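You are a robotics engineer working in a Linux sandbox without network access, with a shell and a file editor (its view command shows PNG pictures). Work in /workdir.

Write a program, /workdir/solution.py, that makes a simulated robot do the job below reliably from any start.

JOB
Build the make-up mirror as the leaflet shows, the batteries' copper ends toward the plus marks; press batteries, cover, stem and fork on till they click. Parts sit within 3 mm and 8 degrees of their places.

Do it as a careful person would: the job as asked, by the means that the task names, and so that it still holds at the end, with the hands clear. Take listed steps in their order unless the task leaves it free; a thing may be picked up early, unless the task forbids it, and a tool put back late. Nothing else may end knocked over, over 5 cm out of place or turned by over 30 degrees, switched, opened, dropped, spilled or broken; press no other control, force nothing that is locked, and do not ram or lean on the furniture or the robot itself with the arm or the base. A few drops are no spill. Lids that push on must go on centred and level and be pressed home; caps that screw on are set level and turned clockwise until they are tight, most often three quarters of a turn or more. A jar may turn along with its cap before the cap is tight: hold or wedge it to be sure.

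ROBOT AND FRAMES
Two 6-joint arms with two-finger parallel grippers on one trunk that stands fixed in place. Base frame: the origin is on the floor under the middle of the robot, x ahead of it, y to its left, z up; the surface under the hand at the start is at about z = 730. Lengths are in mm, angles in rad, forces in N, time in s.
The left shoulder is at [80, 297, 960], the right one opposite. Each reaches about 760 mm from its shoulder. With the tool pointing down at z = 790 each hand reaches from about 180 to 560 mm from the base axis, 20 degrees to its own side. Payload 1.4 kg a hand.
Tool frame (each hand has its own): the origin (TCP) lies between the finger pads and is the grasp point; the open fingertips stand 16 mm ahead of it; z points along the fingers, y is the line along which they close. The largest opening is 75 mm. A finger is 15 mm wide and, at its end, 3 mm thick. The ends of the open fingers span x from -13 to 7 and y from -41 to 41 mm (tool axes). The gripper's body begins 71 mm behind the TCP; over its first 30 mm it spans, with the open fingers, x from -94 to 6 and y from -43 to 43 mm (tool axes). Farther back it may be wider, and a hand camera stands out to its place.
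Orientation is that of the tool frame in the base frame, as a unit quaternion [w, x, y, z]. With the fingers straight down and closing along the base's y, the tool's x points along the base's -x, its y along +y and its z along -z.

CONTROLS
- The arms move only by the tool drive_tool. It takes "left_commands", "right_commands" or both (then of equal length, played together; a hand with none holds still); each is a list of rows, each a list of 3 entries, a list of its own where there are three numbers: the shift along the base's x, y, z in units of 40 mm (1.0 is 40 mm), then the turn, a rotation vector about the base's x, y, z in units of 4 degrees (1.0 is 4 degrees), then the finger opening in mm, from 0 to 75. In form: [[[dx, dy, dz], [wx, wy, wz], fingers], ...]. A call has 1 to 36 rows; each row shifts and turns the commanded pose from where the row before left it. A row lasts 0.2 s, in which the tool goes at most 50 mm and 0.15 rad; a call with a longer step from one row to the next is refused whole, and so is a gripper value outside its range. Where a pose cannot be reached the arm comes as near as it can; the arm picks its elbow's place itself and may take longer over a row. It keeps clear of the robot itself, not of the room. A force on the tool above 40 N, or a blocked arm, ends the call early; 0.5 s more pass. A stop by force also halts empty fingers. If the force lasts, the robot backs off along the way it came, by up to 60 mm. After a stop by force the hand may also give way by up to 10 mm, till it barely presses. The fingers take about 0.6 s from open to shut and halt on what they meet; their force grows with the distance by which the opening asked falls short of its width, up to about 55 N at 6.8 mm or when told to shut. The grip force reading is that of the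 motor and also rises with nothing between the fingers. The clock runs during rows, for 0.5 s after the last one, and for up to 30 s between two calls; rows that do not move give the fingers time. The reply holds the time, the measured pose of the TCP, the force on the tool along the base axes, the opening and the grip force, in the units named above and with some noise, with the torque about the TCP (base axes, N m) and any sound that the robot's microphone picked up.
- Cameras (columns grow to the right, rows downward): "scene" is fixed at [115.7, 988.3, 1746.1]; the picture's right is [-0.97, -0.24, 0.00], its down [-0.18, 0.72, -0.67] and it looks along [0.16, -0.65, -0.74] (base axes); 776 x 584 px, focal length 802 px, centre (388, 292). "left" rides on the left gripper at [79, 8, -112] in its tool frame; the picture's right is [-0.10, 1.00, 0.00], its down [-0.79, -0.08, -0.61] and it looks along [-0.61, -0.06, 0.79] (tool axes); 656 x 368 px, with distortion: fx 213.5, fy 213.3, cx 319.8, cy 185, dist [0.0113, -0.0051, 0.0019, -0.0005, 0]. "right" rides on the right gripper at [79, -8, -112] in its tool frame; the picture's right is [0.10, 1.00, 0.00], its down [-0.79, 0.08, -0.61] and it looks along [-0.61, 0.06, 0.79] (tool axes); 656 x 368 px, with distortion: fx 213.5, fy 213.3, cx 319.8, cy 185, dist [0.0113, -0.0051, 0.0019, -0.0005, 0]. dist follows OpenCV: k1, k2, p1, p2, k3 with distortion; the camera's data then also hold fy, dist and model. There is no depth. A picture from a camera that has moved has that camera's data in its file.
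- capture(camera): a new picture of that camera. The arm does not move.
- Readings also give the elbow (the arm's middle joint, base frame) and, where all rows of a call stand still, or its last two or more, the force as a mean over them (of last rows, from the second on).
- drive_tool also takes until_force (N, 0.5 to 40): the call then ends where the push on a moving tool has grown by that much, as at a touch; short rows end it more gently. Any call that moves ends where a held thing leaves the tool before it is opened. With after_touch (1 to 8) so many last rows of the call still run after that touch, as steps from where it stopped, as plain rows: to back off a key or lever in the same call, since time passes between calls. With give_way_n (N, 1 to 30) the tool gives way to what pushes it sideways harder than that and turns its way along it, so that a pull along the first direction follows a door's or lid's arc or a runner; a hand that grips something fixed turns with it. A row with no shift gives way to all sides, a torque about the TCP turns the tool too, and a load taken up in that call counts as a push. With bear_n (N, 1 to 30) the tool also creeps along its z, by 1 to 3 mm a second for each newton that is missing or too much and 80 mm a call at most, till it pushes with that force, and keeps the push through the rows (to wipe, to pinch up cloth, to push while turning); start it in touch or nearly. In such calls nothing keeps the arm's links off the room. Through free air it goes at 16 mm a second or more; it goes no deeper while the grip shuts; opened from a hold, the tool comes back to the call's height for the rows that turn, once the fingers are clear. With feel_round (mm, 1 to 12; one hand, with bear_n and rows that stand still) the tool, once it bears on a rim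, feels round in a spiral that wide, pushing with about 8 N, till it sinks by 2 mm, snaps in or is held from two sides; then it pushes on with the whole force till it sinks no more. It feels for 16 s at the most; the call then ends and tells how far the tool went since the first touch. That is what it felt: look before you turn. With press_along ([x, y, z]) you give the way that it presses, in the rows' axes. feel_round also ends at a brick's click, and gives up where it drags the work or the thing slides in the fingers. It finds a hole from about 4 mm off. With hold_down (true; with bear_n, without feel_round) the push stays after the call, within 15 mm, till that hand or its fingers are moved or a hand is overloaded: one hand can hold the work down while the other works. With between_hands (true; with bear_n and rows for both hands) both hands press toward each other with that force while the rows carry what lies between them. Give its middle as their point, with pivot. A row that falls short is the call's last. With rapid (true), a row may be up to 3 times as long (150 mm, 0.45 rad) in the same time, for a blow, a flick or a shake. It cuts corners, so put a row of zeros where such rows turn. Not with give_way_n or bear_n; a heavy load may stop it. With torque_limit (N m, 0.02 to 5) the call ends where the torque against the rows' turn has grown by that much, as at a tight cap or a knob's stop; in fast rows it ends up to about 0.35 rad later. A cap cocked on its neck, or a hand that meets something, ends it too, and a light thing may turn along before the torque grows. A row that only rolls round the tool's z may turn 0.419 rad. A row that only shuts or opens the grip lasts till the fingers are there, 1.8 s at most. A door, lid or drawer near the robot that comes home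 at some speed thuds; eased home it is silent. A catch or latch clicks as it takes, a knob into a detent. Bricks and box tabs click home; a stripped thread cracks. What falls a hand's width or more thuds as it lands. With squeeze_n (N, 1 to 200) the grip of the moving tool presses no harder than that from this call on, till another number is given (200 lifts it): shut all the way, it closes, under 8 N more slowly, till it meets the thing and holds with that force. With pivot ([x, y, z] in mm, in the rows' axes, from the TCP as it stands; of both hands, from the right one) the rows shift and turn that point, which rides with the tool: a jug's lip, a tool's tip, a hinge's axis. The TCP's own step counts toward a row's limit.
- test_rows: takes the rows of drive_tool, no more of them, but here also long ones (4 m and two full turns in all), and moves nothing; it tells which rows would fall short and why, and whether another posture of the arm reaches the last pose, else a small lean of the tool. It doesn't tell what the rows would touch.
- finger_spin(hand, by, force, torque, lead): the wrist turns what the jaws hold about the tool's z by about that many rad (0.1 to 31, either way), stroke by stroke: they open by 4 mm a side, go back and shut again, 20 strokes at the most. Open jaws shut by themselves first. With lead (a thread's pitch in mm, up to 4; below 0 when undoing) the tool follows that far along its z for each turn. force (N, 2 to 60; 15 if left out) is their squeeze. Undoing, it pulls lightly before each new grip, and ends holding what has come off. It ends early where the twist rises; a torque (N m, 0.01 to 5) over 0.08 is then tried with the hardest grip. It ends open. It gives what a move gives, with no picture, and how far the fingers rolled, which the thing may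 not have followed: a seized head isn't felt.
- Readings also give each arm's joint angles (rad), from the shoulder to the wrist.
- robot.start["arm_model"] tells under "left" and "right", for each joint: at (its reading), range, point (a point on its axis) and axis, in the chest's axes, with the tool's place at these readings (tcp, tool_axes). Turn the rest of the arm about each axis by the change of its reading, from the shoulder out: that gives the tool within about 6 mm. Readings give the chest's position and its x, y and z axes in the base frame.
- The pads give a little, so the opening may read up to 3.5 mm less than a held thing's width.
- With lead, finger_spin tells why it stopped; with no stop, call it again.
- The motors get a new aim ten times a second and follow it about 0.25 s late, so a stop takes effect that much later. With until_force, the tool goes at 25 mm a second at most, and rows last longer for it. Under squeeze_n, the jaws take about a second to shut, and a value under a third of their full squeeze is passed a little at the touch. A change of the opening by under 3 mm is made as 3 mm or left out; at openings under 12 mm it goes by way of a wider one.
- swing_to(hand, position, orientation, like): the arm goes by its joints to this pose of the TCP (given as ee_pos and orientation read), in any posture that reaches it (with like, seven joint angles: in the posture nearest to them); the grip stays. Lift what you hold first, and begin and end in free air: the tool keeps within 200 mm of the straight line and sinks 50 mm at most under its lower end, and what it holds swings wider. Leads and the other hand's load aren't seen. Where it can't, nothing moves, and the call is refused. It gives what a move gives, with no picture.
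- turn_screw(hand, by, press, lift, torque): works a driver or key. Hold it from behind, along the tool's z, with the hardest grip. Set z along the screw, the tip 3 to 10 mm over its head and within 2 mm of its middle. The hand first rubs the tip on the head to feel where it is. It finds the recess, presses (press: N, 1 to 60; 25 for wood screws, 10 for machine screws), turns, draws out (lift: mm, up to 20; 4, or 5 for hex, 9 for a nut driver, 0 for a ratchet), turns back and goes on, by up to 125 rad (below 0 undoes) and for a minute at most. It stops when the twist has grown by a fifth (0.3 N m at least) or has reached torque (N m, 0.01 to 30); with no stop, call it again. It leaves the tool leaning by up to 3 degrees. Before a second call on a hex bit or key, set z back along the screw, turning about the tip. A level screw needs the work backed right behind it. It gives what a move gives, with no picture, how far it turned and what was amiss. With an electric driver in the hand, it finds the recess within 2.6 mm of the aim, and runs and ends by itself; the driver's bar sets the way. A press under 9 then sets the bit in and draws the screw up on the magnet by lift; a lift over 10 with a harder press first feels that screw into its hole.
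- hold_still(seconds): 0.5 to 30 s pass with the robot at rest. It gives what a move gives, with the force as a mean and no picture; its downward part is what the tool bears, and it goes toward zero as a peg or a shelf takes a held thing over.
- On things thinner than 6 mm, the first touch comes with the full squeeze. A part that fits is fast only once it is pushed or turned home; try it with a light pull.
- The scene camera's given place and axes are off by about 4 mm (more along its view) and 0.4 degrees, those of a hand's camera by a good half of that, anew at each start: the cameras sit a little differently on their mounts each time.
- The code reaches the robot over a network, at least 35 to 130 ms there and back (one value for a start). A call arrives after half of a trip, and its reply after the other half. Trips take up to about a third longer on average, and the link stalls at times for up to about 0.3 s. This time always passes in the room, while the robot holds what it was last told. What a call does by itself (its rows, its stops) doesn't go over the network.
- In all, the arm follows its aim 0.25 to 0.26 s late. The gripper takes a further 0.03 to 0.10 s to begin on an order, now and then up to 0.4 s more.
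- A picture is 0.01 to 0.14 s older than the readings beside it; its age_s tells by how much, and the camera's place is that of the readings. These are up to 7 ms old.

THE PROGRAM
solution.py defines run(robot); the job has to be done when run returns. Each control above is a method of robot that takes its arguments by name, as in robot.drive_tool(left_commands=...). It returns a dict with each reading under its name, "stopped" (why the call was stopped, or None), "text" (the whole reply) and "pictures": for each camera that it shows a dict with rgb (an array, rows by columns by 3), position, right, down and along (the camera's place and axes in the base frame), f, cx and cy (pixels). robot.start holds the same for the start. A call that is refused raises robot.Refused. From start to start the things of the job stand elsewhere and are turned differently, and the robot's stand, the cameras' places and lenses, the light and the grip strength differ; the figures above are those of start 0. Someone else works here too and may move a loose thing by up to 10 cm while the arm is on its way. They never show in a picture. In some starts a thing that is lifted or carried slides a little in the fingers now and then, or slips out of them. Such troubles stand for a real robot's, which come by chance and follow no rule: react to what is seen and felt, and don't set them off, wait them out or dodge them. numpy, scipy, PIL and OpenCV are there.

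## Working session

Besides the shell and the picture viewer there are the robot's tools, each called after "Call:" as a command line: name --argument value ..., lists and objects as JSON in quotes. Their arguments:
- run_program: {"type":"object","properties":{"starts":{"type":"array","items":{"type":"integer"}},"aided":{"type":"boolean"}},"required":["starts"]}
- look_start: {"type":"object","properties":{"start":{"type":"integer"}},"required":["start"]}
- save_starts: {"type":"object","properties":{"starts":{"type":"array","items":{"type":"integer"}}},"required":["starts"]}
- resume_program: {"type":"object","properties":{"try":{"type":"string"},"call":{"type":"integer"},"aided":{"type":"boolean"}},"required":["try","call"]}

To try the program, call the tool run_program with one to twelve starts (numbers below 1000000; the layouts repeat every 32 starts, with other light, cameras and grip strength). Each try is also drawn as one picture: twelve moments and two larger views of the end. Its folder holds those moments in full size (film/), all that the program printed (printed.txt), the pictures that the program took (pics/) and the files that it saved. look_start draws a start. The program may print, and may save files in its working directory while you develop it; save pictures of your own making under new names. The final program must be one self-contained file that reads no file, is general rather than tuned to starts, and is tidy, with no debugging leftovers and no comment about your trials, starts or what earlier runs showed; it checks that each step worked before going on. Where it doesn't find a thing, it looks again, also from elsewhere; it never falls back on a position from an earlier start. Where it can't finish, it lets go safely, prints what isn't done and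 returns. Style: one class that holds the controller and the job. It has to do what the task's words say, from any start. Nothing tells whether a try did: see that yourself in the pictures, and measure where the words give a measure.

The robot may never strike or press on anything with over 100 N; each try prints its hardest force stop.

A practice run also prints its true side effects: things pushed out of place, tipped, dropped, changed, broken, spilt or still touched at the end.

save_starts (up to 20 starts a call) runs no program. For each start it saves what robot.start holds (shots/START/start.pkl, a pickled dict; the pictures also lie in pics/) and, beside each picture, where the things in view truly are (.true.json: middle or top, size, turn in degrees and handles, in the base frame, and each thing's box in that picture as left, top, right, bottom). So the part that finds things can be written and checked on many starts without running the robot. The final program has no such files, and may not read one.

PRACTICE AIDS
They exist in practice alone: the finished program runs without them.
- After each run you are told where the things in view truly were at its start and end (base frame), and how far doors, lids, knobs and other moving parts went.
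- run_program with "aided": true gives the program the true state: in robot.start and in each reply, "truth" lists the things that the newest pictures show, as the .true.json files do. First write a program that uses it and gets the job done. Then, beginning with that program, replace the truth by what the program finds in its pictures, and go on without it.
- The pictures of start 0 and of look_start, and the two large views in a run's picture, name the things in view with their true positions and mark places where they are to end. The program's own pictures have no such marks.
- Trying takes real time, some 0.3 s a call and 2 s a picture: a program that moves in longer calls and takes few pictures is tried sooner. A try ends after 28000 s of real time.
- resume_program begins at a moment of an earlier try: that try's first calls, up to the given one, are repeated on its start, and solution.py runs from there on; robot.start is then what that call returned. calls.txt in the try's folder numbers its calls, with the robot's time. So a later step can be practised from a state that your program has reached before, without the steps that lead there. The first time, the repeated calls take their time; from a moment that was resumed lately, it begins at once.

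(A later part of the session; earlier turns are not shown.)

```bash
cd /workdir && cat src/a_geo.py src/b_shapes.py
```

```text
"""Builds the make-up mirror with two arms, guided by the cameras on the hands.

Lengths are in mm and angles in rad. A pose is a 4 x 4 matrix; most helpers also take stacks of them.
"""
from contextlib import suppress
from itertools import islice
from types import SimpleNamespace as Record

import cv2
import numpy as np
from scipy.spatial.transform import Rotation

PI = np.pi
DEG = PI / 180
HANDS = ('left', 'right')
TABLE = 730.0
BOARD = 740.0
TABLE_EDGE = -204.0  # along the board's y
MAP = 950  # how far maps of the room extend


# ---------------------------------------------------------------- poses

def unit(v):
    return v / np.maximum(norm(v)[..., None], 1e-9)


def norm(v):
    return np.sqrt(np.sum(np.square(v), axis=-1))


def pose(R, p):
    R, p = np.asarray(R, float), np.asarray(p, float)
    T = np.zeros(np.broadcast_shapes(R.shape[:-2], p.shape[:-1]) + (4, 4))
    T[..., :3, :3], T[..., :3, 3], T[..., 3, 3] = R, p, 1
    return T


def inverse(T):
    R = np.swapaxes(T[..., :3, :3], -1, -2)
    return pose(R, -(R @ T[..., :3, 3:])[..., 0])


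def shift(x=0.0, y=0.0, z=0.0):
    return pose(np.eye(3), np.stack(np.broadcast_arrays(x, y, z), -1))


def turn(axis, angle):
    """A turn about the x (0), y (1) or z (2) axis."""
    T = shift(np.zeros(np.shape(angle)))
    i, j = (axis + 1) % 3, (axis + 2) % 3
    T[..., i, i] = T[..., j, j] = np.cos(angle)
    T[..., j, i] = np.sin(angle)
    T[..., i, j] = -np.sin(angle)
    return T


def twist(d):
    """The pose for [shift, rotation vector]."""
    d = np.asarray(d, float)
    R = Rotation.from_rotvec(d[..., 3:].reshape(-1, 3)).as_matrix()
    return pose(R.reshape(d.shape[:-1] + (3, 3)), d[..., :3])


def untwist(T):
    w = Rotation.from_matrix(T[..., :3, :3].reshape(-1, 3, 3)).as_rotvec()
    return np.concatenate([T[..., :3, 3], w.reshape(T.shape[:-2] + (3,))], -1)


def carry(T, points):
    """Points (n x 3) moved by a pose or by each of a stack of poses."""
    return points @ np.swapaxes(T[..., :3, :3], -1, -2) + T[..., None, :3, 3]


def grid(*axes):
    """All combinations of the given values, one flat array for each axis."""
    return [a.ravel() for a in np.meshgrid(*axes, indexing='ij')]


def steps(first, last, step):
    return np.arange(first, last + step / 2, step)


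def in_batches(function, rows):
    """The function's values for many rows, worked out a few at a time to spare memory."""
    return np.concatenate([function(batch) for batch in np.array_split(rows, 1 + len(rows) // 1500)])


# ---------------------------------------------------------------- arms
# Joints: swing, shoulder, elbow, wrist pitch, wrist yaw, wrist roll; the same for both arms.

SHOULDER = {'left': (60.0, 300.0, 960.0), 'right': (60.0, -300.0, 960.0)}
LOWEST = np.array([-2.4, -1.2, 0.52, -1.44, -1.33, -1.96])
HIGHEST = np.array([2.4, 1.9, 2.85, 1.44, 1.33, 1.96])
SLACK = np.array([0.1, 0.1, 0.1, 0.08, 0.15, 0.09])
STIFFNESS = np.array([80e3, 80e3, 80e3, 10e3, 10e3, 10e3])
FRICTION = np.array([0.32, 0.29, 0.2, 0.52, 0.6, 0.62]) * DEG
LOAD_FRICTION = np.array([0, 0.097, 0.095, 0.27, 0.6, 0]) * DEG / 1000
GIVE = np.array([0.06, 0.038, 0.022, 0.21, 0.15, 0]) * DEG / 1000
PLAY = np.array([0.19, 0.09, 0.11, 0.145, 0.19, 0.065]) * DEG
PLAY_TORQUE = np.array([400, 600, 600, 170, 220, 60])
MOST_WARP = 0.15
WEIGHTS = ((1, (0, 0, 132), 14.4), (2, (120, 0, 55), 9.6), (3, (20, 0, -60), 4.6), (4, (0, 0, -30), 3.9), (6, (-40, 0, -85), 7.8))
HIGH = np.array([0, -0.2, 1.75, 1.2, 0, 0])
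JOINT_AXES = (2, 1, 1, 1, 0, 2)
TOOL = shift(-44, 0, -166.3) @ turn(1, PI)


def other_hand(hand):
    return HANDS[hand == 'left']


def joints_from_reading(hand, angles):
    a = np.array(angles, float)[[0, 1, 3, 4, 5, 6]]
    side = 1 if hand == 'left' else -1
    return np.array([-side * a[0], a[1], a[2], a[3], side * (a[4] - PI / 2), side * a[5]])


def links(hand, q):
    """The frames of the six links and of the tool."""
    offsets = (SHOULDER[hand], (20, 0, 0), (0, 0, 264), (245, 0, 60), (0, 0, -74), (0, 0, 0))
    zeros = (0, 0, PI / 2, PI / 2, 0, 0)
    frames, T = [], np.eye(4)
    for k in range(6):
        T = T @ shift(*offsets[k]) @ turn(JOINT_AXES[k], q[..., k] - zeros[k])
        frames.append(T)
    return frames + [T @ TOOL]


def forward(hand, q):
    return links(hand, q)[-1]


def backward(hand, T):
    """The joint angles for a tool pose; a pose beyond reach gives an elbow angle out of range."""
    W = T @ inverse(TOOL)
    x, y, z = np.moveaxis(W[..., :3, 3] - SHOULDER[hand], -1, 0)
    swing = np.arctan2(y, x)
    Q = turn(2, -swing) @ W
    pitch = np.arctan2(Q[..., 0, 2], Q[..., 2, 2])
    out, up = np.hypot(x, y) - 20 + 74 * np.sin(pitch), z + 74 * np.cos(pitch)
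    upper, fore, crook = 264, np.hypot(245, 60), np.arctan2(60, 245)
    bend = np.arccos(np.clip((out ** 2 + up ** 2 - upper ** 2 - fore ** 2) / (2 * upper * fore), -1, 1))
    lean = np.arctan2(out, up) - np.arctan2(fore * np.sin(bend), upper + fore * np.cos(bend))
    return np.stack([swing, lean, bend + crook, pitch - lean - bend - crook + PI,
                     -np.arcsin(np.clip(Q[..., 1, 2], -1, 1)), np.arctan2(Q[..., 1, 0], Q[..., 1, 1])], -1)


def leeway(q):
    """How far the nearest joint is from its limit; negative beyond it."""
    return np.minimum(q - LOWEST, HIGHEST - q).min(-1)


def within_range(q):
    """The posture next to q that the motors can take. Shoulder and wrist make up for an elbow that can't be so straight."""
    unbent = np.maximum(LOWEST[2] - SLACK[2] - q[..., 2:3], 0)
    return np.clip(q - unbent * (0, 0.49, 0, 0.51, 0, 0), LOWEST - SLACK, HIGHEST + SLACK)


def warp(hand, q, foot):
    """The change of the joints that goes with a small twist of the arm's foot; that of a stretched arm is limited."""
    at = shift(*SHOULDER[hand])
    by = (backward(hand, at @ twist(foot / 1000) @ inverse(at) @ forward(hand, q)) - q) * 1000
    return by * MOST_WARP / np.maximum(np.abs(by).max(-1, keepdims=True), MOST_WARP)


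def flex(torques):
    """How far the motors run ahead of their joints under these torques."""
    return GIVE * torques + PLAY * np.tanh(torques / PLAY_TORQUE)


def jacobian(hand, q, point):
    """How a point that rides with the tool shifts and turns with each joint (6 x 6)."""
    frames = links(hand, q)
    axes = np.array([frames[k][:3, JOINT_AXES[k]] for k in range(6)])
    return np.vstack([np.cross(axes, point - np.array([f[:3, 3] for f in frames[:6]])).T, axes.T])


def burden(hand, q):
    """The torque of the arm's own weight on each joint."""
    frames = links(hand, q)
    weights = [(k, carry(frames[k], np.array([at]))[0], np.array([0, 0, -load])) for k, at, load in WEIGHTS]
    return np.array([sum(np.cross(at - frames[j][:3, 3], force) @ frames[j][:3, JOINT_AXES[j]] for k, at, force in weights if k >= j)
                     for j in range(6)])


def hand_balls(hand, gap):
    """Balls [x, y, z, radius] in the tool's frame that stand for the hand; those of the fingers have no radius."""
    z = np.r_[steps(-4, 16, 4), steps(-60, -10, 10)]
    slanted = np.interp(z, [-45, -42, -35, -20, 0, 16], [-94, -75, -55, -34, -14, -3])
    outline = np.vstack([np.c_[7 + 0 * z, z], np.c_[slanted, z], np.c_[(7 + slanted) / 2, z],
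                         [[-27, -13], [-41, -25], [-55, -35], [-80, -43], [-94, -45]]])
    thick = np.interp(outline[:, 1], [-50, -40, -20, 0, 16], [26, 21, 12, 5, 2.5])
    balls = [np.c_[outline[:, 0], s * (gap / 2 + t), outline[:, 1], 0 * thick] for s in (-1, 1) for t in (0 * thick, thick)]
    x, y = grid(steps(-86, -2, 14), steps(-35, 35, 14))
    balls.append(np.c_[x, y, 0 * x - 74, 0 * x + 10])
    side = 8 if hand == 'left' else -8
    balls.append([[-44, 0, z, 31] for z in (-100, -125, -150, -175)] + [[-80, 0, -95, 18], [87, side, -121, 18]]
                 + [[x, side * x / 87, -121, 9] for x in (-5, 10, 25, 40, 55, 70)])
    return np.vstack(balls)


ARM_BALLS = {1: np.array([[0, 0, 0, 66]] + [[0, 0, z, 48] for z in (60, 130, 200, 264)], float),
             2: np.array([[35, 0, 55, 52]] + [[x, 0, 60, 42] for x in (90, 130, 170, 210, 245)], float),
             3: np.array([[0, 0, -35, 38], [0, 0, -74, 38], [45, 0, -74, 35], [70, 0, -74, 38]], float)}


def arm_balls(hand, q, on_tool):
    """Centres and radii of the balls of an arm in the postures q, with those that ride on its tool."""
    frames = links(hand, q)
    groups = [(frames[k], b) for k, b in ARM_BALLS.items()] + [(frames[-1], on_tool)]
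    return np.concatenate([carry(T, b[:, :3]) for T, b in groups], -2), np.concatenate([b[:, 3] for _, b in groups])


# ---------------------------------------------------------------- shapes
# A shape is a list of convex solids and a table of short bits of edge. The columns of the table are:
# place, direction, the normals of the two faces that meet there, material, length.

PLAIN, PINK, BLUE, WHITE, BRASS, GREEN, COPPER, STEEL, INK = range(9)


def edge_bits(starts, ends, first, second, material, step):
    rows = [np.zeros((0, 14))]
    for a, b, m, n in zip(starts, ends, first, second):
        length = norm(b - a)
        count = max(1, round(length / step))
        if length > 0.3:
            rows += [np.r_[a + (b - a) * u, (b - a) / length, m, n, material, length / count] for u in (np.arange(count) + 0.5) / count]
    return np.vstack(rows)


def loft(low, high, material=PLAIN, edges='lhs', step=2.5):
    """The convex solid between two rings of corners; edges names those that show: low, high, sides."""
    next_low, next_high = np.roll(low, -1, 0), np.roll(high, -1, 0)
    sides = unit(np.cross(next_high - low, high - next_low))
    bottom, top = (s * unit(np.cross(a - a[0], b - a[0]).sum(0)) + 0 * sides
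                   for s, a, b in ((-1, low, next_low), (1, high, next_high)))
    corners, normals = np.vstack([low, high]), np.vstack([sides, bottom[:1], top[:1]])
    kinds = {'l': (low, next_low, sides, bottom), 'h': (high, next_high, sides, top), 's': (low, high, np.roll(sides, 1, 0), sides)}
    bits = [np.zeros((0, 14))] + [edge_bits(*kinds[k], material, step) for k in edges]
    solid = Record(planes=np.c_[normals, (corners @ normals.T).max(0)], corners=corners, material=material)
    return Record(solids=[solid], bits=np.vstack(bits))


def outline(corners, material=PLAIN, normal=(0, 0, 1), step=2.5):
    """A closed line that shows on a face."""
    normals = np.array(normal, float) + 0 * corners
    return Record(solids=[], bits=edge_bits(corners, np.roll(corners, -1, 0), normals, normals, material, step))


def circle(radius, z, count=32):
    a = (np.arange(count) + 0.5) * 2 * PI / count
    return np.c_[radius * np.cos(a), radius * np.sin(a), z + 0 * a]


def oblong(x, y, z):
    (x0, x1), (y0, y1) = (sorted(v) if np.ndim(v) else (-v, v) for v in (x, y))
    return np.array([[x0, y0, z], [x1, y0, z], [x1, y1, z], [x0, y1, z]], float)


def box(x, y, z, *look, **more):
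    """Each of x, y and z is a range, or the half of one about zero."""
    z0, z1 = z if np.ndim(z) else (-z, z)
    return loft(oblong(x, y, z0), oblong(x, y, z1), *look, **more)


def cone(r0, z0, r1, z1, *look, count=32, **more):
    return loft(circle(r0, z0, count), circle(r1, z1, count), *look, **more)


def placed(T, shape):
    R = T[:3, :3]
    bits = shape.bits.copy()
    bits[:, :12] = (bits[:, :12].reshape(-1, 3) @ R.T).reshape(-1, 12)
    bits[:, :3] += T[:3, 3]
    solids = [Record(planes=np.c_[s.planes[:, :3] @ R.T, s.planes[:, 3] + s.planes[:, :3] @ R.T @ T[:3, 3]],
                     corners=carry(T, s.corners), material=s.material) for s in shape.solids]
    return Record(solids=solids, bits=bits)


def joined(*shapes):
    solids = [s for shape in shapes for s in shape.solids]
    corners = np.vstack([s.corners for s in solids])
    return Record(solids=solids, bits=np.vstack([s.bits for s in shapes]), planes=np.vstack([s.planes for s in solids]),
                  firsts=np.cumsum([0] + [len(s.planes) for s in solids[:-1]]), corners=corners, low=corners.min(0), high=corners.max(0))


def distance(shape, points):
    """A lower bound of the distance from the shape; negative inside it."""
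    def least(batch):
        return np.maximum.reduceat(batch @ shape.planes[:, :3].T - shape.planes[:, 3], shape.firsts, 1).min(1)

    return in_batches(least, points.reshape(-1, 3)).reshape(points.shape[:-1])


def screened(shape, points, eye, grow):
    """Which of the points the shape, grown by so much, hides from the eye."""
    height = points @ shape.planes[:, :3].T - shape.planes[:, 3] - grow
    rise = (eye - points) @ shape.planes[:, :3].T
    rise[np.abs(rise) < 1e-9] = 1e-9
    crossing = -height / rise
    enter = np.maximum.reduceat(np.where(rise < 0, crossing, 0), shape.firsts, -1)
    leave = np.minimum.reduceat(np.where(rise > 0, crossing, 1), shape.firsts, -1)
    return (np.maximum(enter, 0) < np.minimum(leave, 1)).any(-1)


def peg_shape(x, y, low, high, material=STEEL):
    return [box(x, y, (low, high - 1.5), material, 'hs', 1.5), loft(oblong(x, y, high - 1.5), oblong(x - 1.4, y - 1.4, high), material, 'h', 1.5)]


def base_shape():
    """x runs from the batteries to the ring for the dish."""
    def rim(z):
        return np.vstack([circle(22, z)[8 * k:8 * k + 8] + (83 * sx, 33 * sy, 0) for k, (sx, sy) in enumerate([(1, 1), (-1, 1), (-1, -1), (1, -1)])])
    pieces = [loft(rim(0.8), rim(21.7), PINK), *peg_shape(6, 6, 22, 37), placed(shift(64), cone(27.7, 22, 27.7, 28, count=16, edges=''))]
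    pieces += [placed(shift(64), outline(circle(r, z), PLAIN, circle(out, 0))) for r, out in ((24.8, -1), (27.7, 1)) for z in (22, 28)]
    cross = np.vstack([carry(turn(2, k * PI / 2), np.array([[5, -1.2, 22], [5, 1.2, 22], [1.2, 1.2, 22]])) for k in range(4)])
    for s in (-1, 1):
        pieces += [placed(shift(-42, 37 * s), outline(cross, INK, step=1.5)), placed(shift(-86, 37 * s), outline(oblong(5, 1.2, 22), INK, step=1.5)),
                   box((-64 + 26 * s, -64 + 30 * s), 24, (22, 36))]
        for y in (-13, 13):
            cradle = [box(3, 7.4, (22, 26), PLAIN, 'h')] + [box(3, (7.4 * t, 10.4 * t), (22, 33.5), PLAIN, 'hs') for t in (-1, 1)]
            pieces += [placed(shift(-64 + 17 * s, y), piece) for piece in cradle]
    return joined(*pieces)


def fork_shape():
    pieces = [cone(13, 0, 13, 18.2, BRASS), box(72, 8.2, (18.2, 26), BRASS), SOCKET]
    for s in (-1, 1):
        pieces.append(box((62 * s, 72 * s), 9, (26, 78), BRASS, 's'))
        pieces += [placed(shift(67 * s, y), piece) for y in (-6.25, 6.25) for piece in peg_shape(5, 2.75, 78, 100, BRASS)]
    return joined(*pieces)


def mirror_pins():
    pin = []
    for x0, x1, y, material in ((54, 61.5, 6, PINK), (61.5, 71, 3, STEEL)):
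        rings = [oblong((x0, x1 - bevel), y - bevel, z) for z, bevel in ((-10, 1.4), (-8.5, 0), (8.5, 0), (10, 1.4))]
        pin += [loft(low, high, material, edges, 1.5) for low, high, edges in zip(rings, rings[1:], ('l', 'lhs', 'h'))]
    return [placed(turn(2, a), piece) for a in (0, PI) for piece in pin]


def mirror_shape():
    disc = [cone(55, -7, 55, 7, PINK, count=64)] + [outline(circle(45, 7.3 * s, 64), PLAIN, (0, 0, s)) for s in (-1, 1)]
    return joined(*[placed(turn(0, PI / 2), piece) for piece in disc], *mirror_pins())


def finger_shape(gap):
    """Both fingers and the body behind them, in the tool's frame."""
    levels = [oblong((x, 7), (0, t), z) for z, x, t in ((-62, -94, 26), (-42, -75, 22), (-20, -34, 12), (0, -14, 5), (16, -3, 2.5))]
    pieces = [loft(a, b, edges='') for a, b in zip(levels, levels[1:])]
    return joined(*[placed(shift(0, gap / 2), p) for p in pieces], *[placed(np.diag([1, -1, 1, 1]) @ shift(0, gap / 2), p) for p in pieces],
                  box((-94, 6), 43, (-105, -62), edges=''))


SOCKET = outline(oblong(6.3, 6.3, 0), PLAIN, (0, 0, -1), 1.5)
STEM_ENDS = [*peg_shape(6, 6, 84, 99), SOCKET]
SHAPES = {
    'board': joined(loft(oblong(228, 48, -10), oblong(328.5, 148.3, 0), BLUE, 'h', 5), box(330, 150, (-10, 0), edges='')),
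    'fittings': joined(box((-236, -224), (84, 96), (0, 12)), *[box((x - 3, x + 3), (y - 10.5, y + 10.5), (0, 12)) for x in (-232, -198) for y in (-55, -105)]),
    'base': base_shape(),
    'battery': joined(*[placed(turn(1, PI / 2), piece) for piece in (cone(7, -25, 7, 10, GREEN, count=24), cone(7, 10, 7, 24, COPPER, 'hs', count=24))]),
    'cover': joined(box(33.5, 27.5, (0, 23.6), WHITE)),
    'dish': joined(cone(23.3, 0, 23.3, 6, WHITE, 'ls'), cone(23.3, 6, 28.7, 24, WHITE, 'hs'), outline(circle(25.2, 24))),
    'stem': joined(cone(15, 0, 15, 18, BRASS), cone(15, 18, 9, 26, BRASS, 'hs'), cone(9, 26, 9, 78, BRASS, 's'), cone(9, 78, 13, 82, BRASS, 'ls'),
                   cone(13, 82, 13, 84, BRASS), *STEM_ENDS),
    'fork': fork_shape(),
    'mirror': mirror_shape(),
    'rack': joined(*[box((62 * s, 72 * s), 9, (0, 62)) for s in (-1, 1)]),
    'leaflet': joined(loft(oblong(210, (-96, -93), 0), oblong(210, (49, 52), 265), WHITE), box(110, (-90, 96), (0, 3), edges='')),
    'stand': joined(box((-110, 165), 470, (780, 846), edges=''), box((-70, 30), 50, (846, 1800), edges='')),
    'fence': joined(box((-110, 166), 470, (774, 860), edges='')),
    'unseen parts': joined(box((150, 1200), 900, (700, 860), edges='')),
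    'unseen leaflet': joined(loft(oblong((520, 1200), 900, 730), oblong((670, 1200), 900, 1000), edges='')),
}
RACK, RACKED = shift(225, 85), shift(225, 85, 59)  # the rack and the mirror in it, on the board
SCREENING = ('base', 'battery', 'cover', 'dish', 'stem', 'fork', 'mirror', 'rack', 'leaflet', 'stand')

# The parts that are nearly round: the axis, the few edges that show how they are rolled about it, and the evidence needed for that.
ROUND = {kind: Record(axis=axis, least=least, marks=joined(Record(solids=SHAPES[kind].solids, bits=bits))) for kind, axis, least, bits in (
    ('stem', 2, 1, joined(*STEM_ENDS).bits), ('mirror', 1, 12, joined(*mirror_pins()).bits))}

# How well a thing's outline has to fit a picture for it to count as seen.
LEAST_SCORE = {'board': 0.3, 'base': 0.28, 'battery': 0.24, 'cover': 0.3, 'dish': 0.28, 'stem': 0.17, 'fork': 0.2, 'mirror': 0.21}

# The ways in which a thing lies on the board, each with the range of turns about the vertical through which it is sought.
RESTS = {
    'base': [(turn(2, -PI / 2), 180)],
    'battery': [(shift(z=7), 360)],
    'cover': [(np.eye(4), 180)],
    'dish': [(np.eye(4), 10)],
    'stem': [(shift(-45, 0, 15) @ turn(1, PI / 2), 360), (np.eye(4), 90)],
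    'fork': [(shift(0, 40, 13) @ turn(0, PI / 2), 360), (np.eye(4), 180)],
    'mirror': [(shift(z=7) @ turn(0, PI / 2), 180)],
}


def middle_of(kind, T):
    return carry(T, SHAPES[kind].bits[:, :3].mean(0, keepdims=True))[..., 0, :]


def fenced(centres, radii):
    """How far the balls of an arm, but for the shoulder's, stay from the zone about the stand that the robot won't enter."""
    return (distance(SHAPES['fence'], centres) - radii)[..., 1:].min(-1)


def swung(degrees):
    """How the board moves when it is drawn by the rack: it swings about the point across from that."""
    return inverse(RACK) @ turn(2, -degrees * DEG) @ RACK


def tipped(kind, T):
    """The pose T of a resting part, and after it poses in which the part is tipped up on an edge and falls back to it."""
    lean, way = grid(np.array([9, 18]) * DEG, steps(0, 315, 45) * DEG)
    middle = shift(*middle_of(kind, T))
    poses = middle @ np.vstack([np.eye(4)[None], turn(2, way) @ turn(0, lean) @ turn(2, -way)]) @ inverse(middle) @ T
    lowest = carry(poses, SHAPES[kind].corners)[..., 2].min(1)
    return shift(z=lowest[0] - lowest) @ poses


def surface_balls(kind, T):
    """Points spread over the edges of a part that has the pose T, as balls with no radius."""
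    points = SHAPES[kind].bits[:, :3]
    points = points[np.unique(np.floor(points / 9), axis=0, return_index=True)[1]]
    return np.c_[carry(T, points), np.zeros(len(points))]



# ---------------------------------------------------------------- how the parts are held and where they go

PARTS = {'first battery': 'battery', 'second battery': 'battery', 'cover': 'cover', 'dish': 'dish', 'stem': 'stem', 'fork': 'fork', 'mirror': 'mirror'}
DOWN = turn(0, PI)

# The turns that leave a part as good as it was.
ALIKE = {'battery': turn(0, steps(-60, 60, 10) * DEG), 'dish': turn(2, steps(0, 350, 10) * DEG), 'stem': turn(2, steps(0, 270, 90) * DEG),
         'cover': turn(2, np.array([0, PI])), 'fork': turn(2, np.array([0, PI])), 'mirror': np.eye(4)[None]}

# For each kind of part: the lift that frees it where it starts; the heights over its seat at which it meets the rim, below
# which the seat has caught it and below which it is in as far as it goes without force; how much wider than it the fingers
# open to take it and to let it go; how hard they squeeze; its weight; the height in it at which it is pressed, if it
# clicks; how hard it may be pressed while it is held.
HANDLING = {kind: Record(**dict(zip('frees rim caught rests take leave squeeze weight top bears'.split(), values))) for kind, values in {
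    'battery': (8, 10, 6.8, 5.5, 18, 7, 45, 0.25, 7, 33),
    'cover': (8, 14, 9.5, 5.5, 20, 14, 25, 0.3, 24, 23),
    'dish': (8, 6, 3.6, 1.6, 18, 14, 15, 0.3, None, 0),
    'stem': (8, 15, 9.5, 5, 24, 16, 200, 1.0, 99, 23),
    'fork': (8, 15, 9.5, 5, 22, 16, 200, 0.9, 26, 0),
    'mirror': (24, 22, 14, 3.5, 22, 18, 50, 1.4, None, 0)}.items()}
PRESSES = (3, 8, 13, 18, 23, 28, 33)

# By how many degrees the fingers may come at a part aslant: about the tool's x, and about its z.
# For the mirror it is about its pins, which jam in their slots from 7 degrees on, and about the vertical.
SLANTS = {'battery': ((0,), steps(-24, 24, 12)), 'cover': (steps(-16, 16, 8), (-8, 0, 8)), 'dish': (steps(-20, 20, 10), (0,)),
          'stem': ((0,), steps(-30, 30, 10)), 'fork': ((-12, 0, 12), steps(-24, 24, 12)), 'mirror': ((-4.5, 0, 4.5), steps(-12, 12, 2))}

# How a part may well come to lie in the fingers otherwise than planned: turns in its own frame and in the tool's.
MISHOLDS = {'stem': [(turn(2, a * DEG), np.eye(4)) for a in (-8, 8)], 'fork': [(np.eye(4), turn(1, a * DEG)) for a in (-4, 4)]}

# By how many degrees the stem is turned at each try to set it on its peg: pictures hardly show how its square socket lies.
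STEM_TURNS = (0, 0, 5, -5, 0, 9, -9)
HOVER = 12.0
BACK = 45.0
DETOUR = 1.5
MOST_DRAWN = 36.0
LOOSE_GRIP = 14


def pinches(frames, width, tilts, depth, cost=0.0, seats=True):
    """Holds that pinch each frame's origin along its y, so far ahead of the TCP, with the tool tilted from the frame's z."""
    frames = frames.reshape(-1, 4, 4)
    k, tilt, flip = grid(np.arange(len(frames)), tilts, (0, PI))
    holds = np.zeros(len(k), [('pose', float, (4, 4)), ('width', float), ('depth', float), ('cost', float), ('seats', bool)])
    holds['pose'] = frames[k] @ turn(1, tilt * DEG) @ turn(2, flip) @ shift(z=-depth)
    holds['width'], holds['depth'], holds['cost'], holds['seats'] = width, depth, np.broadcast_to(cost, len(frames))[k], seats
    return holds


def grips(kind):
    """The ways to hold a part. Each has the tool's pose in the part's frame; some are only good for moving it about."""
    quarter, points = turn(2, PI / 2), SHAPES[kind].bits[::3, :3]
    if kind == 'battery':
        along, roll = grid((-4, 0, 4), steps(-30, 30, 10))
        ends, rolls = grid((-20, -14, 0, 14, 20), (-24, -12, 0, 12, 24))
        aside, lean = grid((-4, 0, 4), (-12, 0, 12))
        holds = [pinches(shift(along) @ turn(0, roll * DEG) @ DOWN, 14, steps(-36, 36, 12), 10, 0.05 * np.abs(along)),
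                 pinches(shift(ends) @ turn(0, rolls * DEG) @ DOWN, 14, steps(-63, 63, 7), 10, 0.3 + (ends / 20) ** 4, False),
                 pinches(shift(0, aside) @ quarter @ turn(0, lean * DEG) @ DOWN, 50, steps(-60, 60, 10), 10, 0.5 + 0.2 * np.abs(aside), False)]
    elif kind == 'cover':
        holds = [pinches(shift(z=16) @ T @ DOWN, width, steps(-48, 48, 8), 8, cost) for T, width, cost in ((np.eye(4), 55, 0), (quarter, 67, 2.0))]
    elif kind == 'dish':
        around = turn(2, steps(0, 345, 15) * DEG)
        holds = [pinches(shift(z=22) @ around[:12] @ DOWN, 57, steps(-60, 60, 10), 4),
                 pinches(around @ shift(0, 26, 18) @ turn(0, -0.2) @ DOWN, 3, steps(-60, 60, 15), 10, 1.0, False)]
    elif kind == 'stem':
        height, around = grid((42, 54, 66), steps(0, 350, 10))
        holds = [pinches(shift(z=height) @ turn(2, around * DEG) @ turn(1, PI / 2), 18, steps(-50, 60, 10), 5, 0.5),
                 pinches(shift(z=9) @ turn(2, steps(0, 345, 15) * DEG) @ turn(1, PI / 2), 30, steps(-60, 60, 15), 6, 1.0, False),
                 pinches(shift(z=92) @ np.array([np.eye(4), quarter]) @ DOWN, 12, steps(-30, 30, 10), 10)]
    elif kind == 'fork':
        side, height = grid((-67, 67), (45, 58, 70))
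        holds = [pinches(shift(side, 0, height) @ quarter @ DOWN, 10, steps(-140, 140, 10), 7, 0.5 + 0.01 * (height - 45)),
                 pinches(shift(np.array([-38, 38]), 0, 23) @ turn(0, PI / 2), 8, np.r_[steps(-45, 45, 15), steps(135, 225, 15)], 8, 1.0, False)]
    else:
        around, aside = grid(steps(-90, 90, 6), steps(-30, 30, 15))
        frames = {lap: turn(1, around * DEG) @ shift(aside, 0, np.sqrt(55 ** 2 - aside ** 2) - lap / 2) @ DOWN for lap in (22, 34)}
        holds = [pinches(T, 14, (0,), 16 - lap / 2, (aside / 60) ** 2 + (T[:, 0, 3] / 35) ** 2 + (34 - lap) / 20) for lap, T in frames.items()]
        points = np.vstack([points] + [SHAPES['fork'].bits[:, :3] - (x, 0, 83) for x in (-3, 3)])
    holds = np.concatenate(holds)
    hands = {width: finger_shape(width + 1.5) for width in np.unique(holds['width'])}
    return holds[[kind == 'dish' or distance(hands[h['width']], carry(inverse(h['pose']), points)).min() > 0 for h in holds]]
```

```bash
cd /workdir && cat src/e_look.py; cat tr.py t95.py t67.py; cat dev.py s_job.py final.sh end.py
```

```text
    # ------------------------------------------------------------ looking

    def outlook(self, hand, **picture):
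        """A view from where the hand is now."""
        view = Record(hand=hand, bents={h: self.bent(h) for h in HANDS}, gaps={h: self.gap(h) for h in HANDS}, **picture)
        self.aim(view)
        return view

    def snap(self, hand):
        return self.outlook(hand, **develop(self.robot.capture(camera=hand)['pictures'][hand]))

    def camera(self, view, state):
        return self.where(view.hand, state, view.bents) @ self.eye(view.hand, state)

    def aim(self, *views):
        """Works out where views were taken from and what stood in their way."""
        for view in views:
            view.camera = self.camera(view, self.state)
            view.screens = [(h, finger_shape(view.gaps[h]), self.where(h, None, view.bents), 2.0) for h in HANDS]
            view.screens += [(name, SHAPES[t.kind], self.where(name, None, view.bents), 1.0 if t.anchor in HANDS else -0.5)
                             for name, t in self.things.items() if t.kind in SCREENING and self.known(name)]
            other = other_hand(view.hand)
            centres, radii = arm_balls(other, self.posture(other, view.bents[other]), hand_balls(other, 0))
            view.balls = np.c_[centres, radii][radii > 10]

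    def learn(self, view, name):
        """Fits a thing in a view and corrects all that is known by it. Tells whether it is there; None if it is hidden."""
        kind, anchor = self.things[name].kind, self.things[name].anchor
        states = self.state + np.vstack([np.zeros(len(self.state)), 1e-4 * np.eye(len(self.state))])
        M = inverse(self.camera(view, states)) @ self.where(name, states, view.bents)
        H = untwist(inverse(M[0]) @ M[1:]).T / 1e-4
        own = H[:, PLACE[name]]
        cover = H @ self.doubt @ H.T + np.diag(BLUR.get(name, spread(0.2, 0.25)) ** 2)
        terms = [(view, name, SHAPES[kind], M[0], np.eye(4))]
        fit, upset = register(terms, cover, self.random), np.zeros((6, 6))
        if fit.support < 25:
            return None
        if fit.score < 1.35 * LEAST_SCORE[kind]:
            wider = register(terms, 4 * cover, self.random)
            fit = wider if wider.merit > fit.merit + 2 else fit
        if name not in self.done and (name != 'board' or fit.score < 1.35 * LEAST_SCORE[kind]):
            moved = self.looseness(name, SLIDE, self.tool(anchor)) if anchor in HANDS else self.looseness(name, SHOVE.get(name, SHOVE['part']))
            wider = register(terms, cover + own @ moved @ own.T, self.random)
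            fit, upset = (wider, moved) if wider.merit > fit.merit + (3 if name in PARTS else 7) else (fit, upset)
        if fit.score < LEAST_SCORE[kind]:
            return False
        cover += own @ upset @ own.T
        self.doubt[PLACE[name], PLACE[name]] += upset
        gain = self.doubt @ H.T @ np.linalg.inv(cover)
        self.state += gain @ untwist(fit.pose)
        self.doubt -= gain @ (cover - np.linalg.inv(np.linalg.inv(cover) + 0.5 * fit.information)) @ gain.T
        self.doubt = (self.doubt + self.doubt.T) / 2
        if kind in ROUND and name not in self.done:
            self.reckon_moved(name, roll_shown(view, kind, M[0] @ fit.pose))
        self.aim(view)
        return True

    def absorb(self, view, *names):
        """Learns from the board, the base and the named parts in a view that was taken after the arms had moved on."""
        for hand in HANDS:
            at, moved = STRAY[hand], norm(view.bents[hand] - self.last_seen_at[hand])
            if moved > 0.002:
                kept = 0.92 * np.exp(-moved / 0.6)
                self.last_seen_at[hand] = view.bents[hand]
                self.state[at] *= kept
                self.doubt[at, :] *= kept
                self.doubt[:, at] *= kept
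                self.doubt[at, at] += (1 - kept ** 2) * np.diag(STRAY_SPREAD ** 2)
        self.aim(view)
        view.shows = {name: self.learn(view, name) for name in dict.fromkeys(('board', 'base', *names))
                      if name in self.things and self.known(name)}

    def look(self, hand, *names):
        view = self.snap(hand)
        self.absorb(view, *names)
        return view

    def viewpoints(self, hand, target, near, far, lowest=40 * DEG, highest=90 * DEG, wide=0.4, count=6000):
        """Random postures in which the camera has the target in the part of its picture that the fingers leave free."""
        draw = self.random.uniform
        toward = turn(2, draw(0, 2 * PI, count)) @ turn(1, PI / 2 + np.arcsin(draw(np.sin(lowest), np.sin(highest), count)))
        cameras = shift(*target) @ toward @ turn(2, draw(0, 2 * PI, count)) @ shift(z=-draw(near, far, count))
        cameras = cameras @ turn(0, -draw(0.15, 0.45, count)) @ turn(1, draw(-wide, wide, count))
        q = backward(hand, cameras @ inverse(self.eye(hand)))
        ok = self.leeway(hand, q) > 0.05
        return q[ok], cameras[ok]

    def first_free(self, hand, q, cost, margin=30.0, **options):
        """The cheapest of the postures that has room around it, or None."""
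        order = np.argsort(cost)
        for k in range(0, min(len(order), 600), 60):
            chunk = order[k:k + 60]
            free = chunk[self.clearance(hand, q[chunk], **options) >= margin]
            if len(free):
                return q[free[0]]
        return None

    def watch(self, hand, name, points, near, far, lowest, highest, unlike=()):
        """Brings a camera to where it shows the points of a thing, from another side than the given eyes; tells whether it could."""
        target = points.mean(0)
        q, cameras = self.viewpoints(hand, target, near, far, lowest, highest, 0.65, 12000)
        rays = cameras[:, :3, 3] - target
        cost = 0.004 * norm(rays) + 0.15 * norm(q - self.posture(hand))
        for eye in unlike:
            cost += 1.5 * (unit(rays) @ unit(eye - target)) ** 2
        order = np.argsort(cost + self.random.exponential(0.5, len(cost)))[:900]
        order = order[self.clearance(hand, q[order]) >= 25][:60]
        view = self.outlook(hand)
        view.screens = [screen for screen in view.screens if screen[0] != hand]
        for k in order:
            view.camera = cameras[k]
            local = carry(inverse(view.camera), points)
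            framed = (np.abs(local[:, :2] / local[:, 2:] + (0, 0.2)) < (1.3, 0.62)).all(1)
            cost[k] += 3 * (1 - (framed & unscreened(view, local, name)).mean())
        return any(self.reach(hand, q[k], None if self.held(hand) else 0, tries)
                   for k, tries in zip(order[np.argsort(cost[order])], (12, 12, 50, 50)))

    # ------------------------------------------------------------ the survey

    def survey(self):
        """Finds the board, learns the errors of both arms from views of it, and returns those views."""
        self.put('parts', 'unseen parts', np.eye(4))
        self.put('leaflet', 'unseen leaflet', np.eye(4))
        views = []
        for hand, side in zip(HANDS, (1, -1)):
            self.travel(hand, backward(hand, shift(310, 120 * side, 960) @ turn(1, PI)), opening=0)
            views.append(self.snap(hand))
        self.put('board', 'board', find_board(views), spread((25, 25, 0), (0, 0, 6)))
        for view in views:
            self.absorb(view)
        board = self.where('board')
        self.put('base', 'base', board @ shift(0, 20), spread((1.5, 1.5, 0), (0, 0, 0.5)), 'board')
        self.put('fittings', 'fittings', board, anchor='board')
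        self.put('rack', 'rack', board @ RACK, anchor='board')
        self.put('mirror', 'mirror', board @ RACKED, spread(1, 1.5), 'board')
        return views + self.sweep()

    def sweep(self):
        """Views of the whole board, each hand's from postures as unlike as may be."""
        views = []
        for hand, side in zip(HANDS[::-1], (1, -1)):
            self.park(other_hand(hand))
            taken = [self.posture(hand)]
            for along in (0, 110, 220, 290, 220, 110, 0):
                target = carry(self.where('board'), np.array([[along * side, 0, 0]]))[0]
                q, _ = self.viewpoints(hand, target, 280, 380, 48 * DEG)
                novelty = norm((q[:, None] - np.array(taken)) * (1, 1, 1, 1, 1, 0.6)).min(1)
                goal = self.first_free(hand, q, -np.minimum(novelty, 1.2) + 0.15 * norm(q - taken[-1]))
                if goal is not None and self.reach(hand, goal, None if self.held(hand) else 0, 12):
                    views.append(self.look(hand))
                    taken.append(goal)
        return views

    def peer(self, views):
        """The views, and some more of the stretches of the board that they show worst."""
        views = list(views)
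        points = carry(self.where('board'), level(steps(-345, 345, 15), steps(-165, 195, 15)) + (0, 0, 10))
        worth = np.all([distance(shape, carry(inverse(T), points)) > 8 for shape, T in self.scenery('parts').values()], 0) * 1.0
        for _ in range(3):
            lack = worth * ramp(plan(views, points, [WHITE])[1], 1.5, 0.3)
            worst = cv2.blur(lack, (6, 6), borderType=cv2.BORDER_CONSTANT)
            if worst.max() < 0.2:
                break
            near = (norm(points - points.reshape(-1, 3)[worst.argmax()]) < 70) & (lack > 0.1)
            hand = self.nearer_hand(points[near].mean(0))
            if self.watch(hand, None, points[near], 180, 380, 25 * DEG, 90 * DEG, [views[-1].camera[:3, 3]]):
                views.append(self.look(hand))
            worth[near] *= 0.7
        return views

    def spot(self, views, name, around=None, reach=0):
        """Seeks a part or the base in views and notes where it lies; tells whether it showed."""
        kind = PARTS.get(name, name)
        self.aim(*views)
        board = self.where('board')
        known = [board @ RACKED] * (name == 'mirror') + ([self.where(name)] if name in self.things else [])
        floors = [relief([(SHAPES['board'], board)])]
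        if name in self.things and name in PARTS:
            floors.append(cv2.erode(self.floor(name), np.ones((5, 5))))
        fits = [fit for heights in floors if views for fit in seek(views, board, heights, name, kind, self.random, around, reach, known)]
        best = max(fits, key=lambda fit: fit.merit, default=None)
        if best is None or best.score < 0.9 * LEAST_SCORE[kind]:
            return False
        self.put(name, kind, best.pose, spread((2.5, 2.5, 1.5), 3) * ((1, 1, 0, 0, 0, 1) if name == 'base' else 1), 'board')
        self.lost.discard(name)
        return True

    def nearer_hand(self, point):
        """The hand that is best placed to look at a point; the other is taken out of its way."""
        near, far = sorted(HANDS, key=lambda h: norm(point - SHOULDER[h]) + 1000 * bool(self.held(h)))
        self.park(far)
        return near

    def inspect(self, name, *others):
        """Takes two close looks at a part from different sides; tells whether one of them showed it."""
        points, views = surface_balls(PARTS[name], self.where(name))[:, :3], []
        hand = self.nearer_hand(points.mean(0))
        for _ in range(2):
            if self.watch(hand, name, points[::1 + len(points) // 30], 160, 280, 20 * DEG, 70 * DEG, [v.camera[:3, 3] for v in views]):
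                views.append(self.look(hand, *others, name))
        return any(view.shows[name] for view in views)

    def find(self, name, around=None):
        """Looks for a part or the base: near a point or where it was last, and then all over the board."""
        self.lost.add(name)
        if around is None and name in self.things:
            around = middle_of(self.things[name].kind, self.where(name))
        if around is not None:
            points, views = np.r_[around[:2], BOARD + 15] + np.vstack([circle(r, 0, 8) for r in (35, 90)]), []
            hand = self.nearer_hand(around)
            for _ in range(3):
                if self.watch(hand, name, points, 270, 370, 45 * DEG, 90 * DEG, [v.camera[:3, 3] for v in views]):
                    views.append(self.look(hand))
            if self.spot(views, name, around, 135):
                return
        if not self.spot(self.peer(self.sweep()), name):
            raise Failure('the %s was not found' % name)

    def take_stock(self, views):
        """Finds the leaflet and the loose parts in the views."""
        self.board_was = self.where('board')
        self.aim(*views)
        self.put('leaflet', 'leaflet', find_leaflet(views, self.board_was, self.random))
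        views = self.peer(views)
        for name in ('fork', 'stem', 'dish', 'cover', 'first battery', 'second battery'):
            if not self.spot(views, name):
                self.lost.add(name)
        del self.things['parts']
"""tr.py run name a b: estimate against truth, in the base's frame"""
from dv import *
import sys
d=load(sys.argv[1]);n=sys.argv[2];np.set_printoptions(precision=1)
for x in d['views']:
    if int(sys.argv[3])<=x['call']<=int(sys.argv[4]) and n in x.get('after',{}):
        k,T=x['after'][n];t=[t for t in x['truth'] or [] if t['name'].endswith(k)];c=carry(T,((SHAPES[k].low+SHAPES[k].high)/2)[None])[0]
        t=min(t,key=lambda t:norm(c-t['centre'])) if t else None
        print(x['call'],x['hand'][0],' '.join('%s%.2f'%(m[:3],s[0]) for m,s in x['scores'].items()),'est',c,'tilt %.0f yaw %.0f'%(np.arccos(min(1,T[2,2]))/DEG,np.arctan2(T[1,0],T[0,0])/DEG),t and ('err',c-t['centre'],t.get('tilt'),t.get('yaw')),'gap',x['gaps'][x['hand']])
"""roll error of the stem (estimate relative to base) before each peck"""
from main import *
import glob,re,pickle,sys
for r in sorted(f for p in sys.argv[1:] for f in glob.glob('runs/%s*'%p)):
    try: d=pickle.load(open(r+'/data.pkl','rb'));L=open(r+'/log.txt').read()
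    except Exception: continue
    m=re.search(r'dish DONE(.*?)stem DONE',L,re.S)
    if not m: continue
    o=[]
    for n,ok in re.findall(r'(\d+) peck (\w+)',m[1]):
        V=[v for v in d['views'] if v['call']<int(n)];v=V[-1]
        t=[t for t in v['truth'] if t['name']=='mirror stem'];b=[t for w in V for t in w['truth'] if t['name']=='mirror base']
        if not t: continue
        y=lambda k:np.arctan2(*v['after'][k][1][1::-1,0])/DEG
        o.append('%s%+.0f'%(ok[0],(y('stem')-y('base')-t[0]['yaw']+b[-1]['yaw']+45)%90-45))
    print(r[14:],' '.join(o),end='; ')
from dv import *
import sys
d=load(sys.argv[1]);a,b=int(sys.argv[2]),int(sys.argv[3])
mv={m[0]:m for m in d['moves']}
vs={v['call']:v for v in d['views']}
for n,name,k,x in d['calls']:
    if a<=n<=b:
        if name=='capture':
            v=vs[n];print(n,'look',v['hand'],{k:np.round(s[:2],2).tolist() for k,s in v['scores'].items()},[(t['name'],t['centre']) for t in (v['truth'] or []) if sys.argv[4] in t['name']][:1],[v['after'][k][1][:3,3] for k in v['after'] if k in sys.argv[4]]);continue
        h='left' if 'left_commands' in k else 'right'
        print(n,h[0],len(k.get(h+'_commands',[])),np.array(x[h+'_ee_pos']),'F',x[h+'_contact_force'],'gap',x[h+'_finger_gap'],*(( 'q',mv[n][3]/DEG,'err',mv[n][6]) if n in mv else ()))
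"""development wrapper: records pictures and replies"""
from main import *
import main
import pickle,time,copy,traceback,sys,os,glob
np.set_printoptions(suppress=True,precision=1,linewidth=170)
class Rec:
    def __init__(s,r,n=0): s.r=r;s.start=r.start;s.Refused=r.Refused;s.n=n;s.calls=[]
    def __getattr__(s,name):
        def f(**k):
            x=getattr(s.r,name)(**k);s.n+=1;s.last=x
            extra=[l[:150] for l in x['text'].split('\n') if not l.startswith(KNOWN) and 'heard: snap'!=l] if name!='capture' else []
            if extra or x['stopped']: print('  ',s.n,'TEXT',extra,file=open('log.txt','a'))
            s.calls.append((s.n,name,k,{a:b for a,b in x.items() if a!='pictures'}));return x
        return f
LIMIT=3600;BRIEF=[]
KNOWN=('time_s','stops so far','left_','right_','chest','left joints','right joints')
class Dev(MirrorBuilder):
    def __init__(s,robot,resume=None):
        s.log=[];s.moves=[];s.t0=time.time()
        if resume:
            d=pickle.load(open(resume,'rb'));n=d.pop('n');vars(s).update(d);s.robot=Rec(robot,n)
            s.grips={k:grips(k) for k in ALIKE};vars(s).setdefault('taken_from',None);vars(s).setdefault('draws',0);vars(s).setdefault('board_was',s.where('board'));s.put('leaflet','leaflet',s.where('leaflet'))
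        else: super().__init__(Rec(robot))
    def memory(s): return {k:v for k,v in vars(s).items() if k not in('robot','log','moves','grips','t0','survey','take_stock')}
    def checkpoint(s,label,quiet=False):
        pickle.dump(dict(s.memory(),n=s.robot.n,reply={k:x for k,x in s.reply.items() if k!='pictures'}),open('ck_%d.pkl'%s.robot.n,'wb'))
        if not quiet: print('#',s.robot.n,label,'t=%.0f'%s.reply['time_s'])
    def say(s,*a):
        print(' ',s.robot.n,*a,file=open('log.txt','a'))
        if a[0]=='TROUBLE': BRIEF.append('[%d %s]'%(s.robot.n,str(a[1])[4:]))
        elif a[0]=='peck': BRIEF.append('+' if a[1] else '-')
        elif a[0]=='press': BRIEF.append('P' if a[1] else 'p')
        elif a[0]=='plan' and a[-1]=='spot' and a[5] is False: BRIEF.append('~')
        elif a[1:2]==('DONE',): BRIEF.append(a[0][:4]+' ')
    def off(s,name): return s.offset(name)/spread(1,1)
    def advance(s,name):
        s.checkpoint(name,True)
        try: return super().advance(name)
        except Failure as e: s.say('TROUBLE',e);raise
    def install(s,name):
        if name in s.done: return
        super().install(name);s.say(name,'DONE',s.off(name) if name in('dish','mirror') else '','t=%.0f'%s.reply['time_s'])
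    def plan_move(s,name):
        m=super().plan_move(name);tl=lambda T:np.arccos(min(1,-T[2,2]))/DEG
        if np.isfinite(m.cost) and (m.tool is not None or not m.seated): s.say('plan',name[:6],m.hand[0],'w%d'%m.hold['width'],'tilt',m.tool is not None and int(tl(m.tool)),int(tl(m.goal@m.hold['pose'])),'cost %.1f'%m.cost,'seat' if m.seated else 'spot')
        return m
    def peck(s,name,*aside):
        s.trace=[]
        try: r=super().peck(name,*aside)
        finally: t=s.trace;s.trace=None
        s.say('peck',r,*t[1:None if r else -1]);return r
    def note(s,h,tag):
        if getattr(s,'trace',None) is not None: s.trace.append(tag+'(%.1f %.1f %.1f)'%tuple(s.off(s.held(h))[:3]))
    def glide(s,h,*a,**k): super().glide(h,*a,**k);s.note(h,'')
    def trim(s,h,*a):
        n=s.robot.n;super().trim(h,*a);s.note(h,'t%d'%(s.robot.n-n))
    def jiggle(s,name,f): super().jiggle(name,f);s.note(s.things[name].anchor,'j')
    def press(s,h,point,most):
        s.forces=[];s.pt=point,carry(inverse(s.tool(h)),point[None]);super().press(h,point,most)
        if most: s.say('press',s.heard_click,len(s.forces)-1,*s.forces[-2:-1])
        del s.forces
    def send(s,h,*a,**k):
        if time.time()-s.t0>LIMIT: raise KeyError('dev time limit')
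        r=super().send(h,*a,**k)
        if hasattr(s,'forces'): s.forces.append('%dN'%s.reply[h+'_contact_force'][2]+str(carry(s.tool(h),s.pt[1])[0]-s.pt[0]))
        return r
    def learn(s,v,name):
        T=s.where(name);fits=[];plain=main.register
        def noting(*a): fits.append(plain(*a));return fits[-1]
        main.register=noting
        try: r=super().learn(v,name)
        finally: main.register=plain
        vars(v).setdefault('scores',{})
        if r is not None:
            gained=fits[-1].merit-max(f.merit for f in fits[:-1]) if len(fits)>1 and name not in s.done else 0
            up=gained>(3 if name in PARTS else 7);f=fits[-1] if up else max(fits[:-1] or fits,key=lambda f:f.merit);v.scores[name]=f.score,f.support,up,gained
        if r and v.scores[name][2]: s.say('upset',name,untwist(inverse(T)@s.where(name))/spread(1,1),'%.2f'%v.scores[name][0])
        return r
    def spot(s,views,name,*a):
        r=super().spot(views,name,*a)
        if a or not r: s.say('spot',name,r,r and middle_of(s.things[name].kind,s.where(name)))
        return r
    def best_swing(s,*c):
        s.say=lambda *a:0
        try: return super().best_swing(*c)
        finally: del s.say
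    def draw_board(s,swing):
        T=s.where('board');super().draw_board(swing);s.say('drawn',swing,untwist(inverse(T)@s.where('board'))/spread(1,1));BRIEF.append('D')
    def second_eye(s,name):
        r=super().second_eye(name)
        if not r: s.say('no second eye')
        return r
    def snap(s,h):
        v=super().snap(h);v.scores={};s.log.append(v);v.picture=dict(s.robot.last['pictures'][h]);v.picture['rgb']=cv2.imencode('.jpg',np.asarray(v.picture['rgb'],np.uint8),[cv2.IMWRITE_JPEG_QUALITY,99,cv2.IMWRITE_JPEG_SAMPLING_FACTOR,0x111111])[1].tobytes();v.truth=s.robot.last.get('truth');v.reply={k:x for k,x in s.reply.items() if k!='pictures'};v.call=s.robot.n
        for old in s.log[:-26]: vars(old).pop('image',0);vars(old).pop('maps',0)
        v.before=(s.state.copy(),s.doubt.copy(),copy.deepcopy(s.things));return v
    def absorb(s,v,*names):
        super().absorb(v,*names);v.names=names;v.after={n:(t.kind,s.where(n)) for n,t in s.things.items()};v.cam=v.camera.copy();v.scr=[(n,T,g) for n,_,T,g in v.screens]
    def follow(s,h,path,*a,**k):
        super().follow(h,path,*a,**k);s.moves.append((s.robot.n,h,path,s.posture(h),s.trail[h].copy(),k.get('free',False),s.tool(h)[:3,3]-forward(h,path[-1])[:3,3]))
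    def dump(s):
        views=[{k:x for k,x in vars(v).items() if k not in('image','maps','screens')} for v in s.log]
        pickle.dump(dict(views=views,memory=s.memory(),calls=s.robot.calls,moves=s.moves,start={k:v for k,v in s.robot.start.items() if k!='pictures'}),open('data.pkl','wb'))
        print(''.join(BRIEF),'real %.0f cpu %.0f'%(time.time()-s.t0,time.process_time()))
def ck(robot):
    """the checkpoint that fits the moment resumed, among the runs named in resume.txt"""
    fs=[f for p in open('/workdir/resume.txt').read().split() for f in glob.glob('/workdir/runs/'+p)]
    def off(f): r=pickle.load(open(f,'rb'))['reply'];return sum(norm(np.array(r[h+'_ee_pos'])-robot.start[h+'_ee_pos']) for h in HANDS) if 'left_ee_pos' in robot.start else min(norm(np.array(p['position'])-(forward(h,joints_from_reading(h,r[h+'_joint angles']))@shift(79,0,-112))[:3,3]) for h,p in robot.start['pictures'].items() if h in HANDS)
    return min(fs,key=off)
def start(robot):
    """a fresh builder, or that of the checkpoint which fits the moment resumed"""
    if robot.start.get('time_s',9)<1: return Dev(robot)
    return Dev(robot,ck(robot))
def sc(v): return ' '.join('%s %.2f/%d'%(k[:5],a,b) for k,(a,b,*_) in v.scores.items())

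def job(robot):
    s=start(robot)
    try:
        if 'board' in s.things: s.survey=lambda:None;s.take_stock=lambda v:None
        s.build()
    except Exception: print('CRASH',repr(sys.exc_info()[1]),[(f.name,f.lineno) for f in traceback.extract_tb(sys.exc_info()[2]) if 'main' in f.filename][-5:])
    s.dump()
import sys; sys.path.insert(0,'/workdir')
import dev
def run(robot): dev.job(robot)
#!/bin/bash
cd /workdir; ./build.sh; { cat main.py; printf '\n\ndef run(robot):\n    MirrorBuilder(robot).build()\n'; } > solution.py
"""last true places of the parts, relative to the base"""
from main import *
import sys,glob,pickle
for r in sorted(f for p in sys.argv[1:] for f in glob.glob('runs/%s*'%p)):
    try: d=pickle.load(open(r+'/data.pkl','rb'))
    except Exception: print(r,'no data');continue
    base=None;o={}
    for v in d['views']:
        T=v['truth'] or [];base=next((t for t in T if t['name']=='mirror base'),None)
        if not base: continue
        B=inverse(shift(*base['centre'])@turn(2,base['yaw']*DEG))
        for t in T:
            p=carry(B,np.array([t['centre']]))[0];n=t['name'].split()[-1]+('+-'[int(p[1]<0)] if t['name']=='battery' else '')
            o[n]=p,(t.get('yaw',0)-base['yaw']+180)%360-180,t.get('tilt')
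    want={'battery+':(-64,13,15),'battery-':(-64,-13,15),'cover':(-64,0,16),'dish':(64,0,16),'stem':(0,0,54),'fork':(0,0,138),'mirror':(0,0,176)}
    print(r[5:],' '.join('%s %.1f'%(n[:3],norm(o[n][0]-w))+('/%d'%o[n][1] if n[0]=='b' else '')+('/t%s'%o[n][2] if n=='mirror' else '') for n,w in want.items() if n in o))
```

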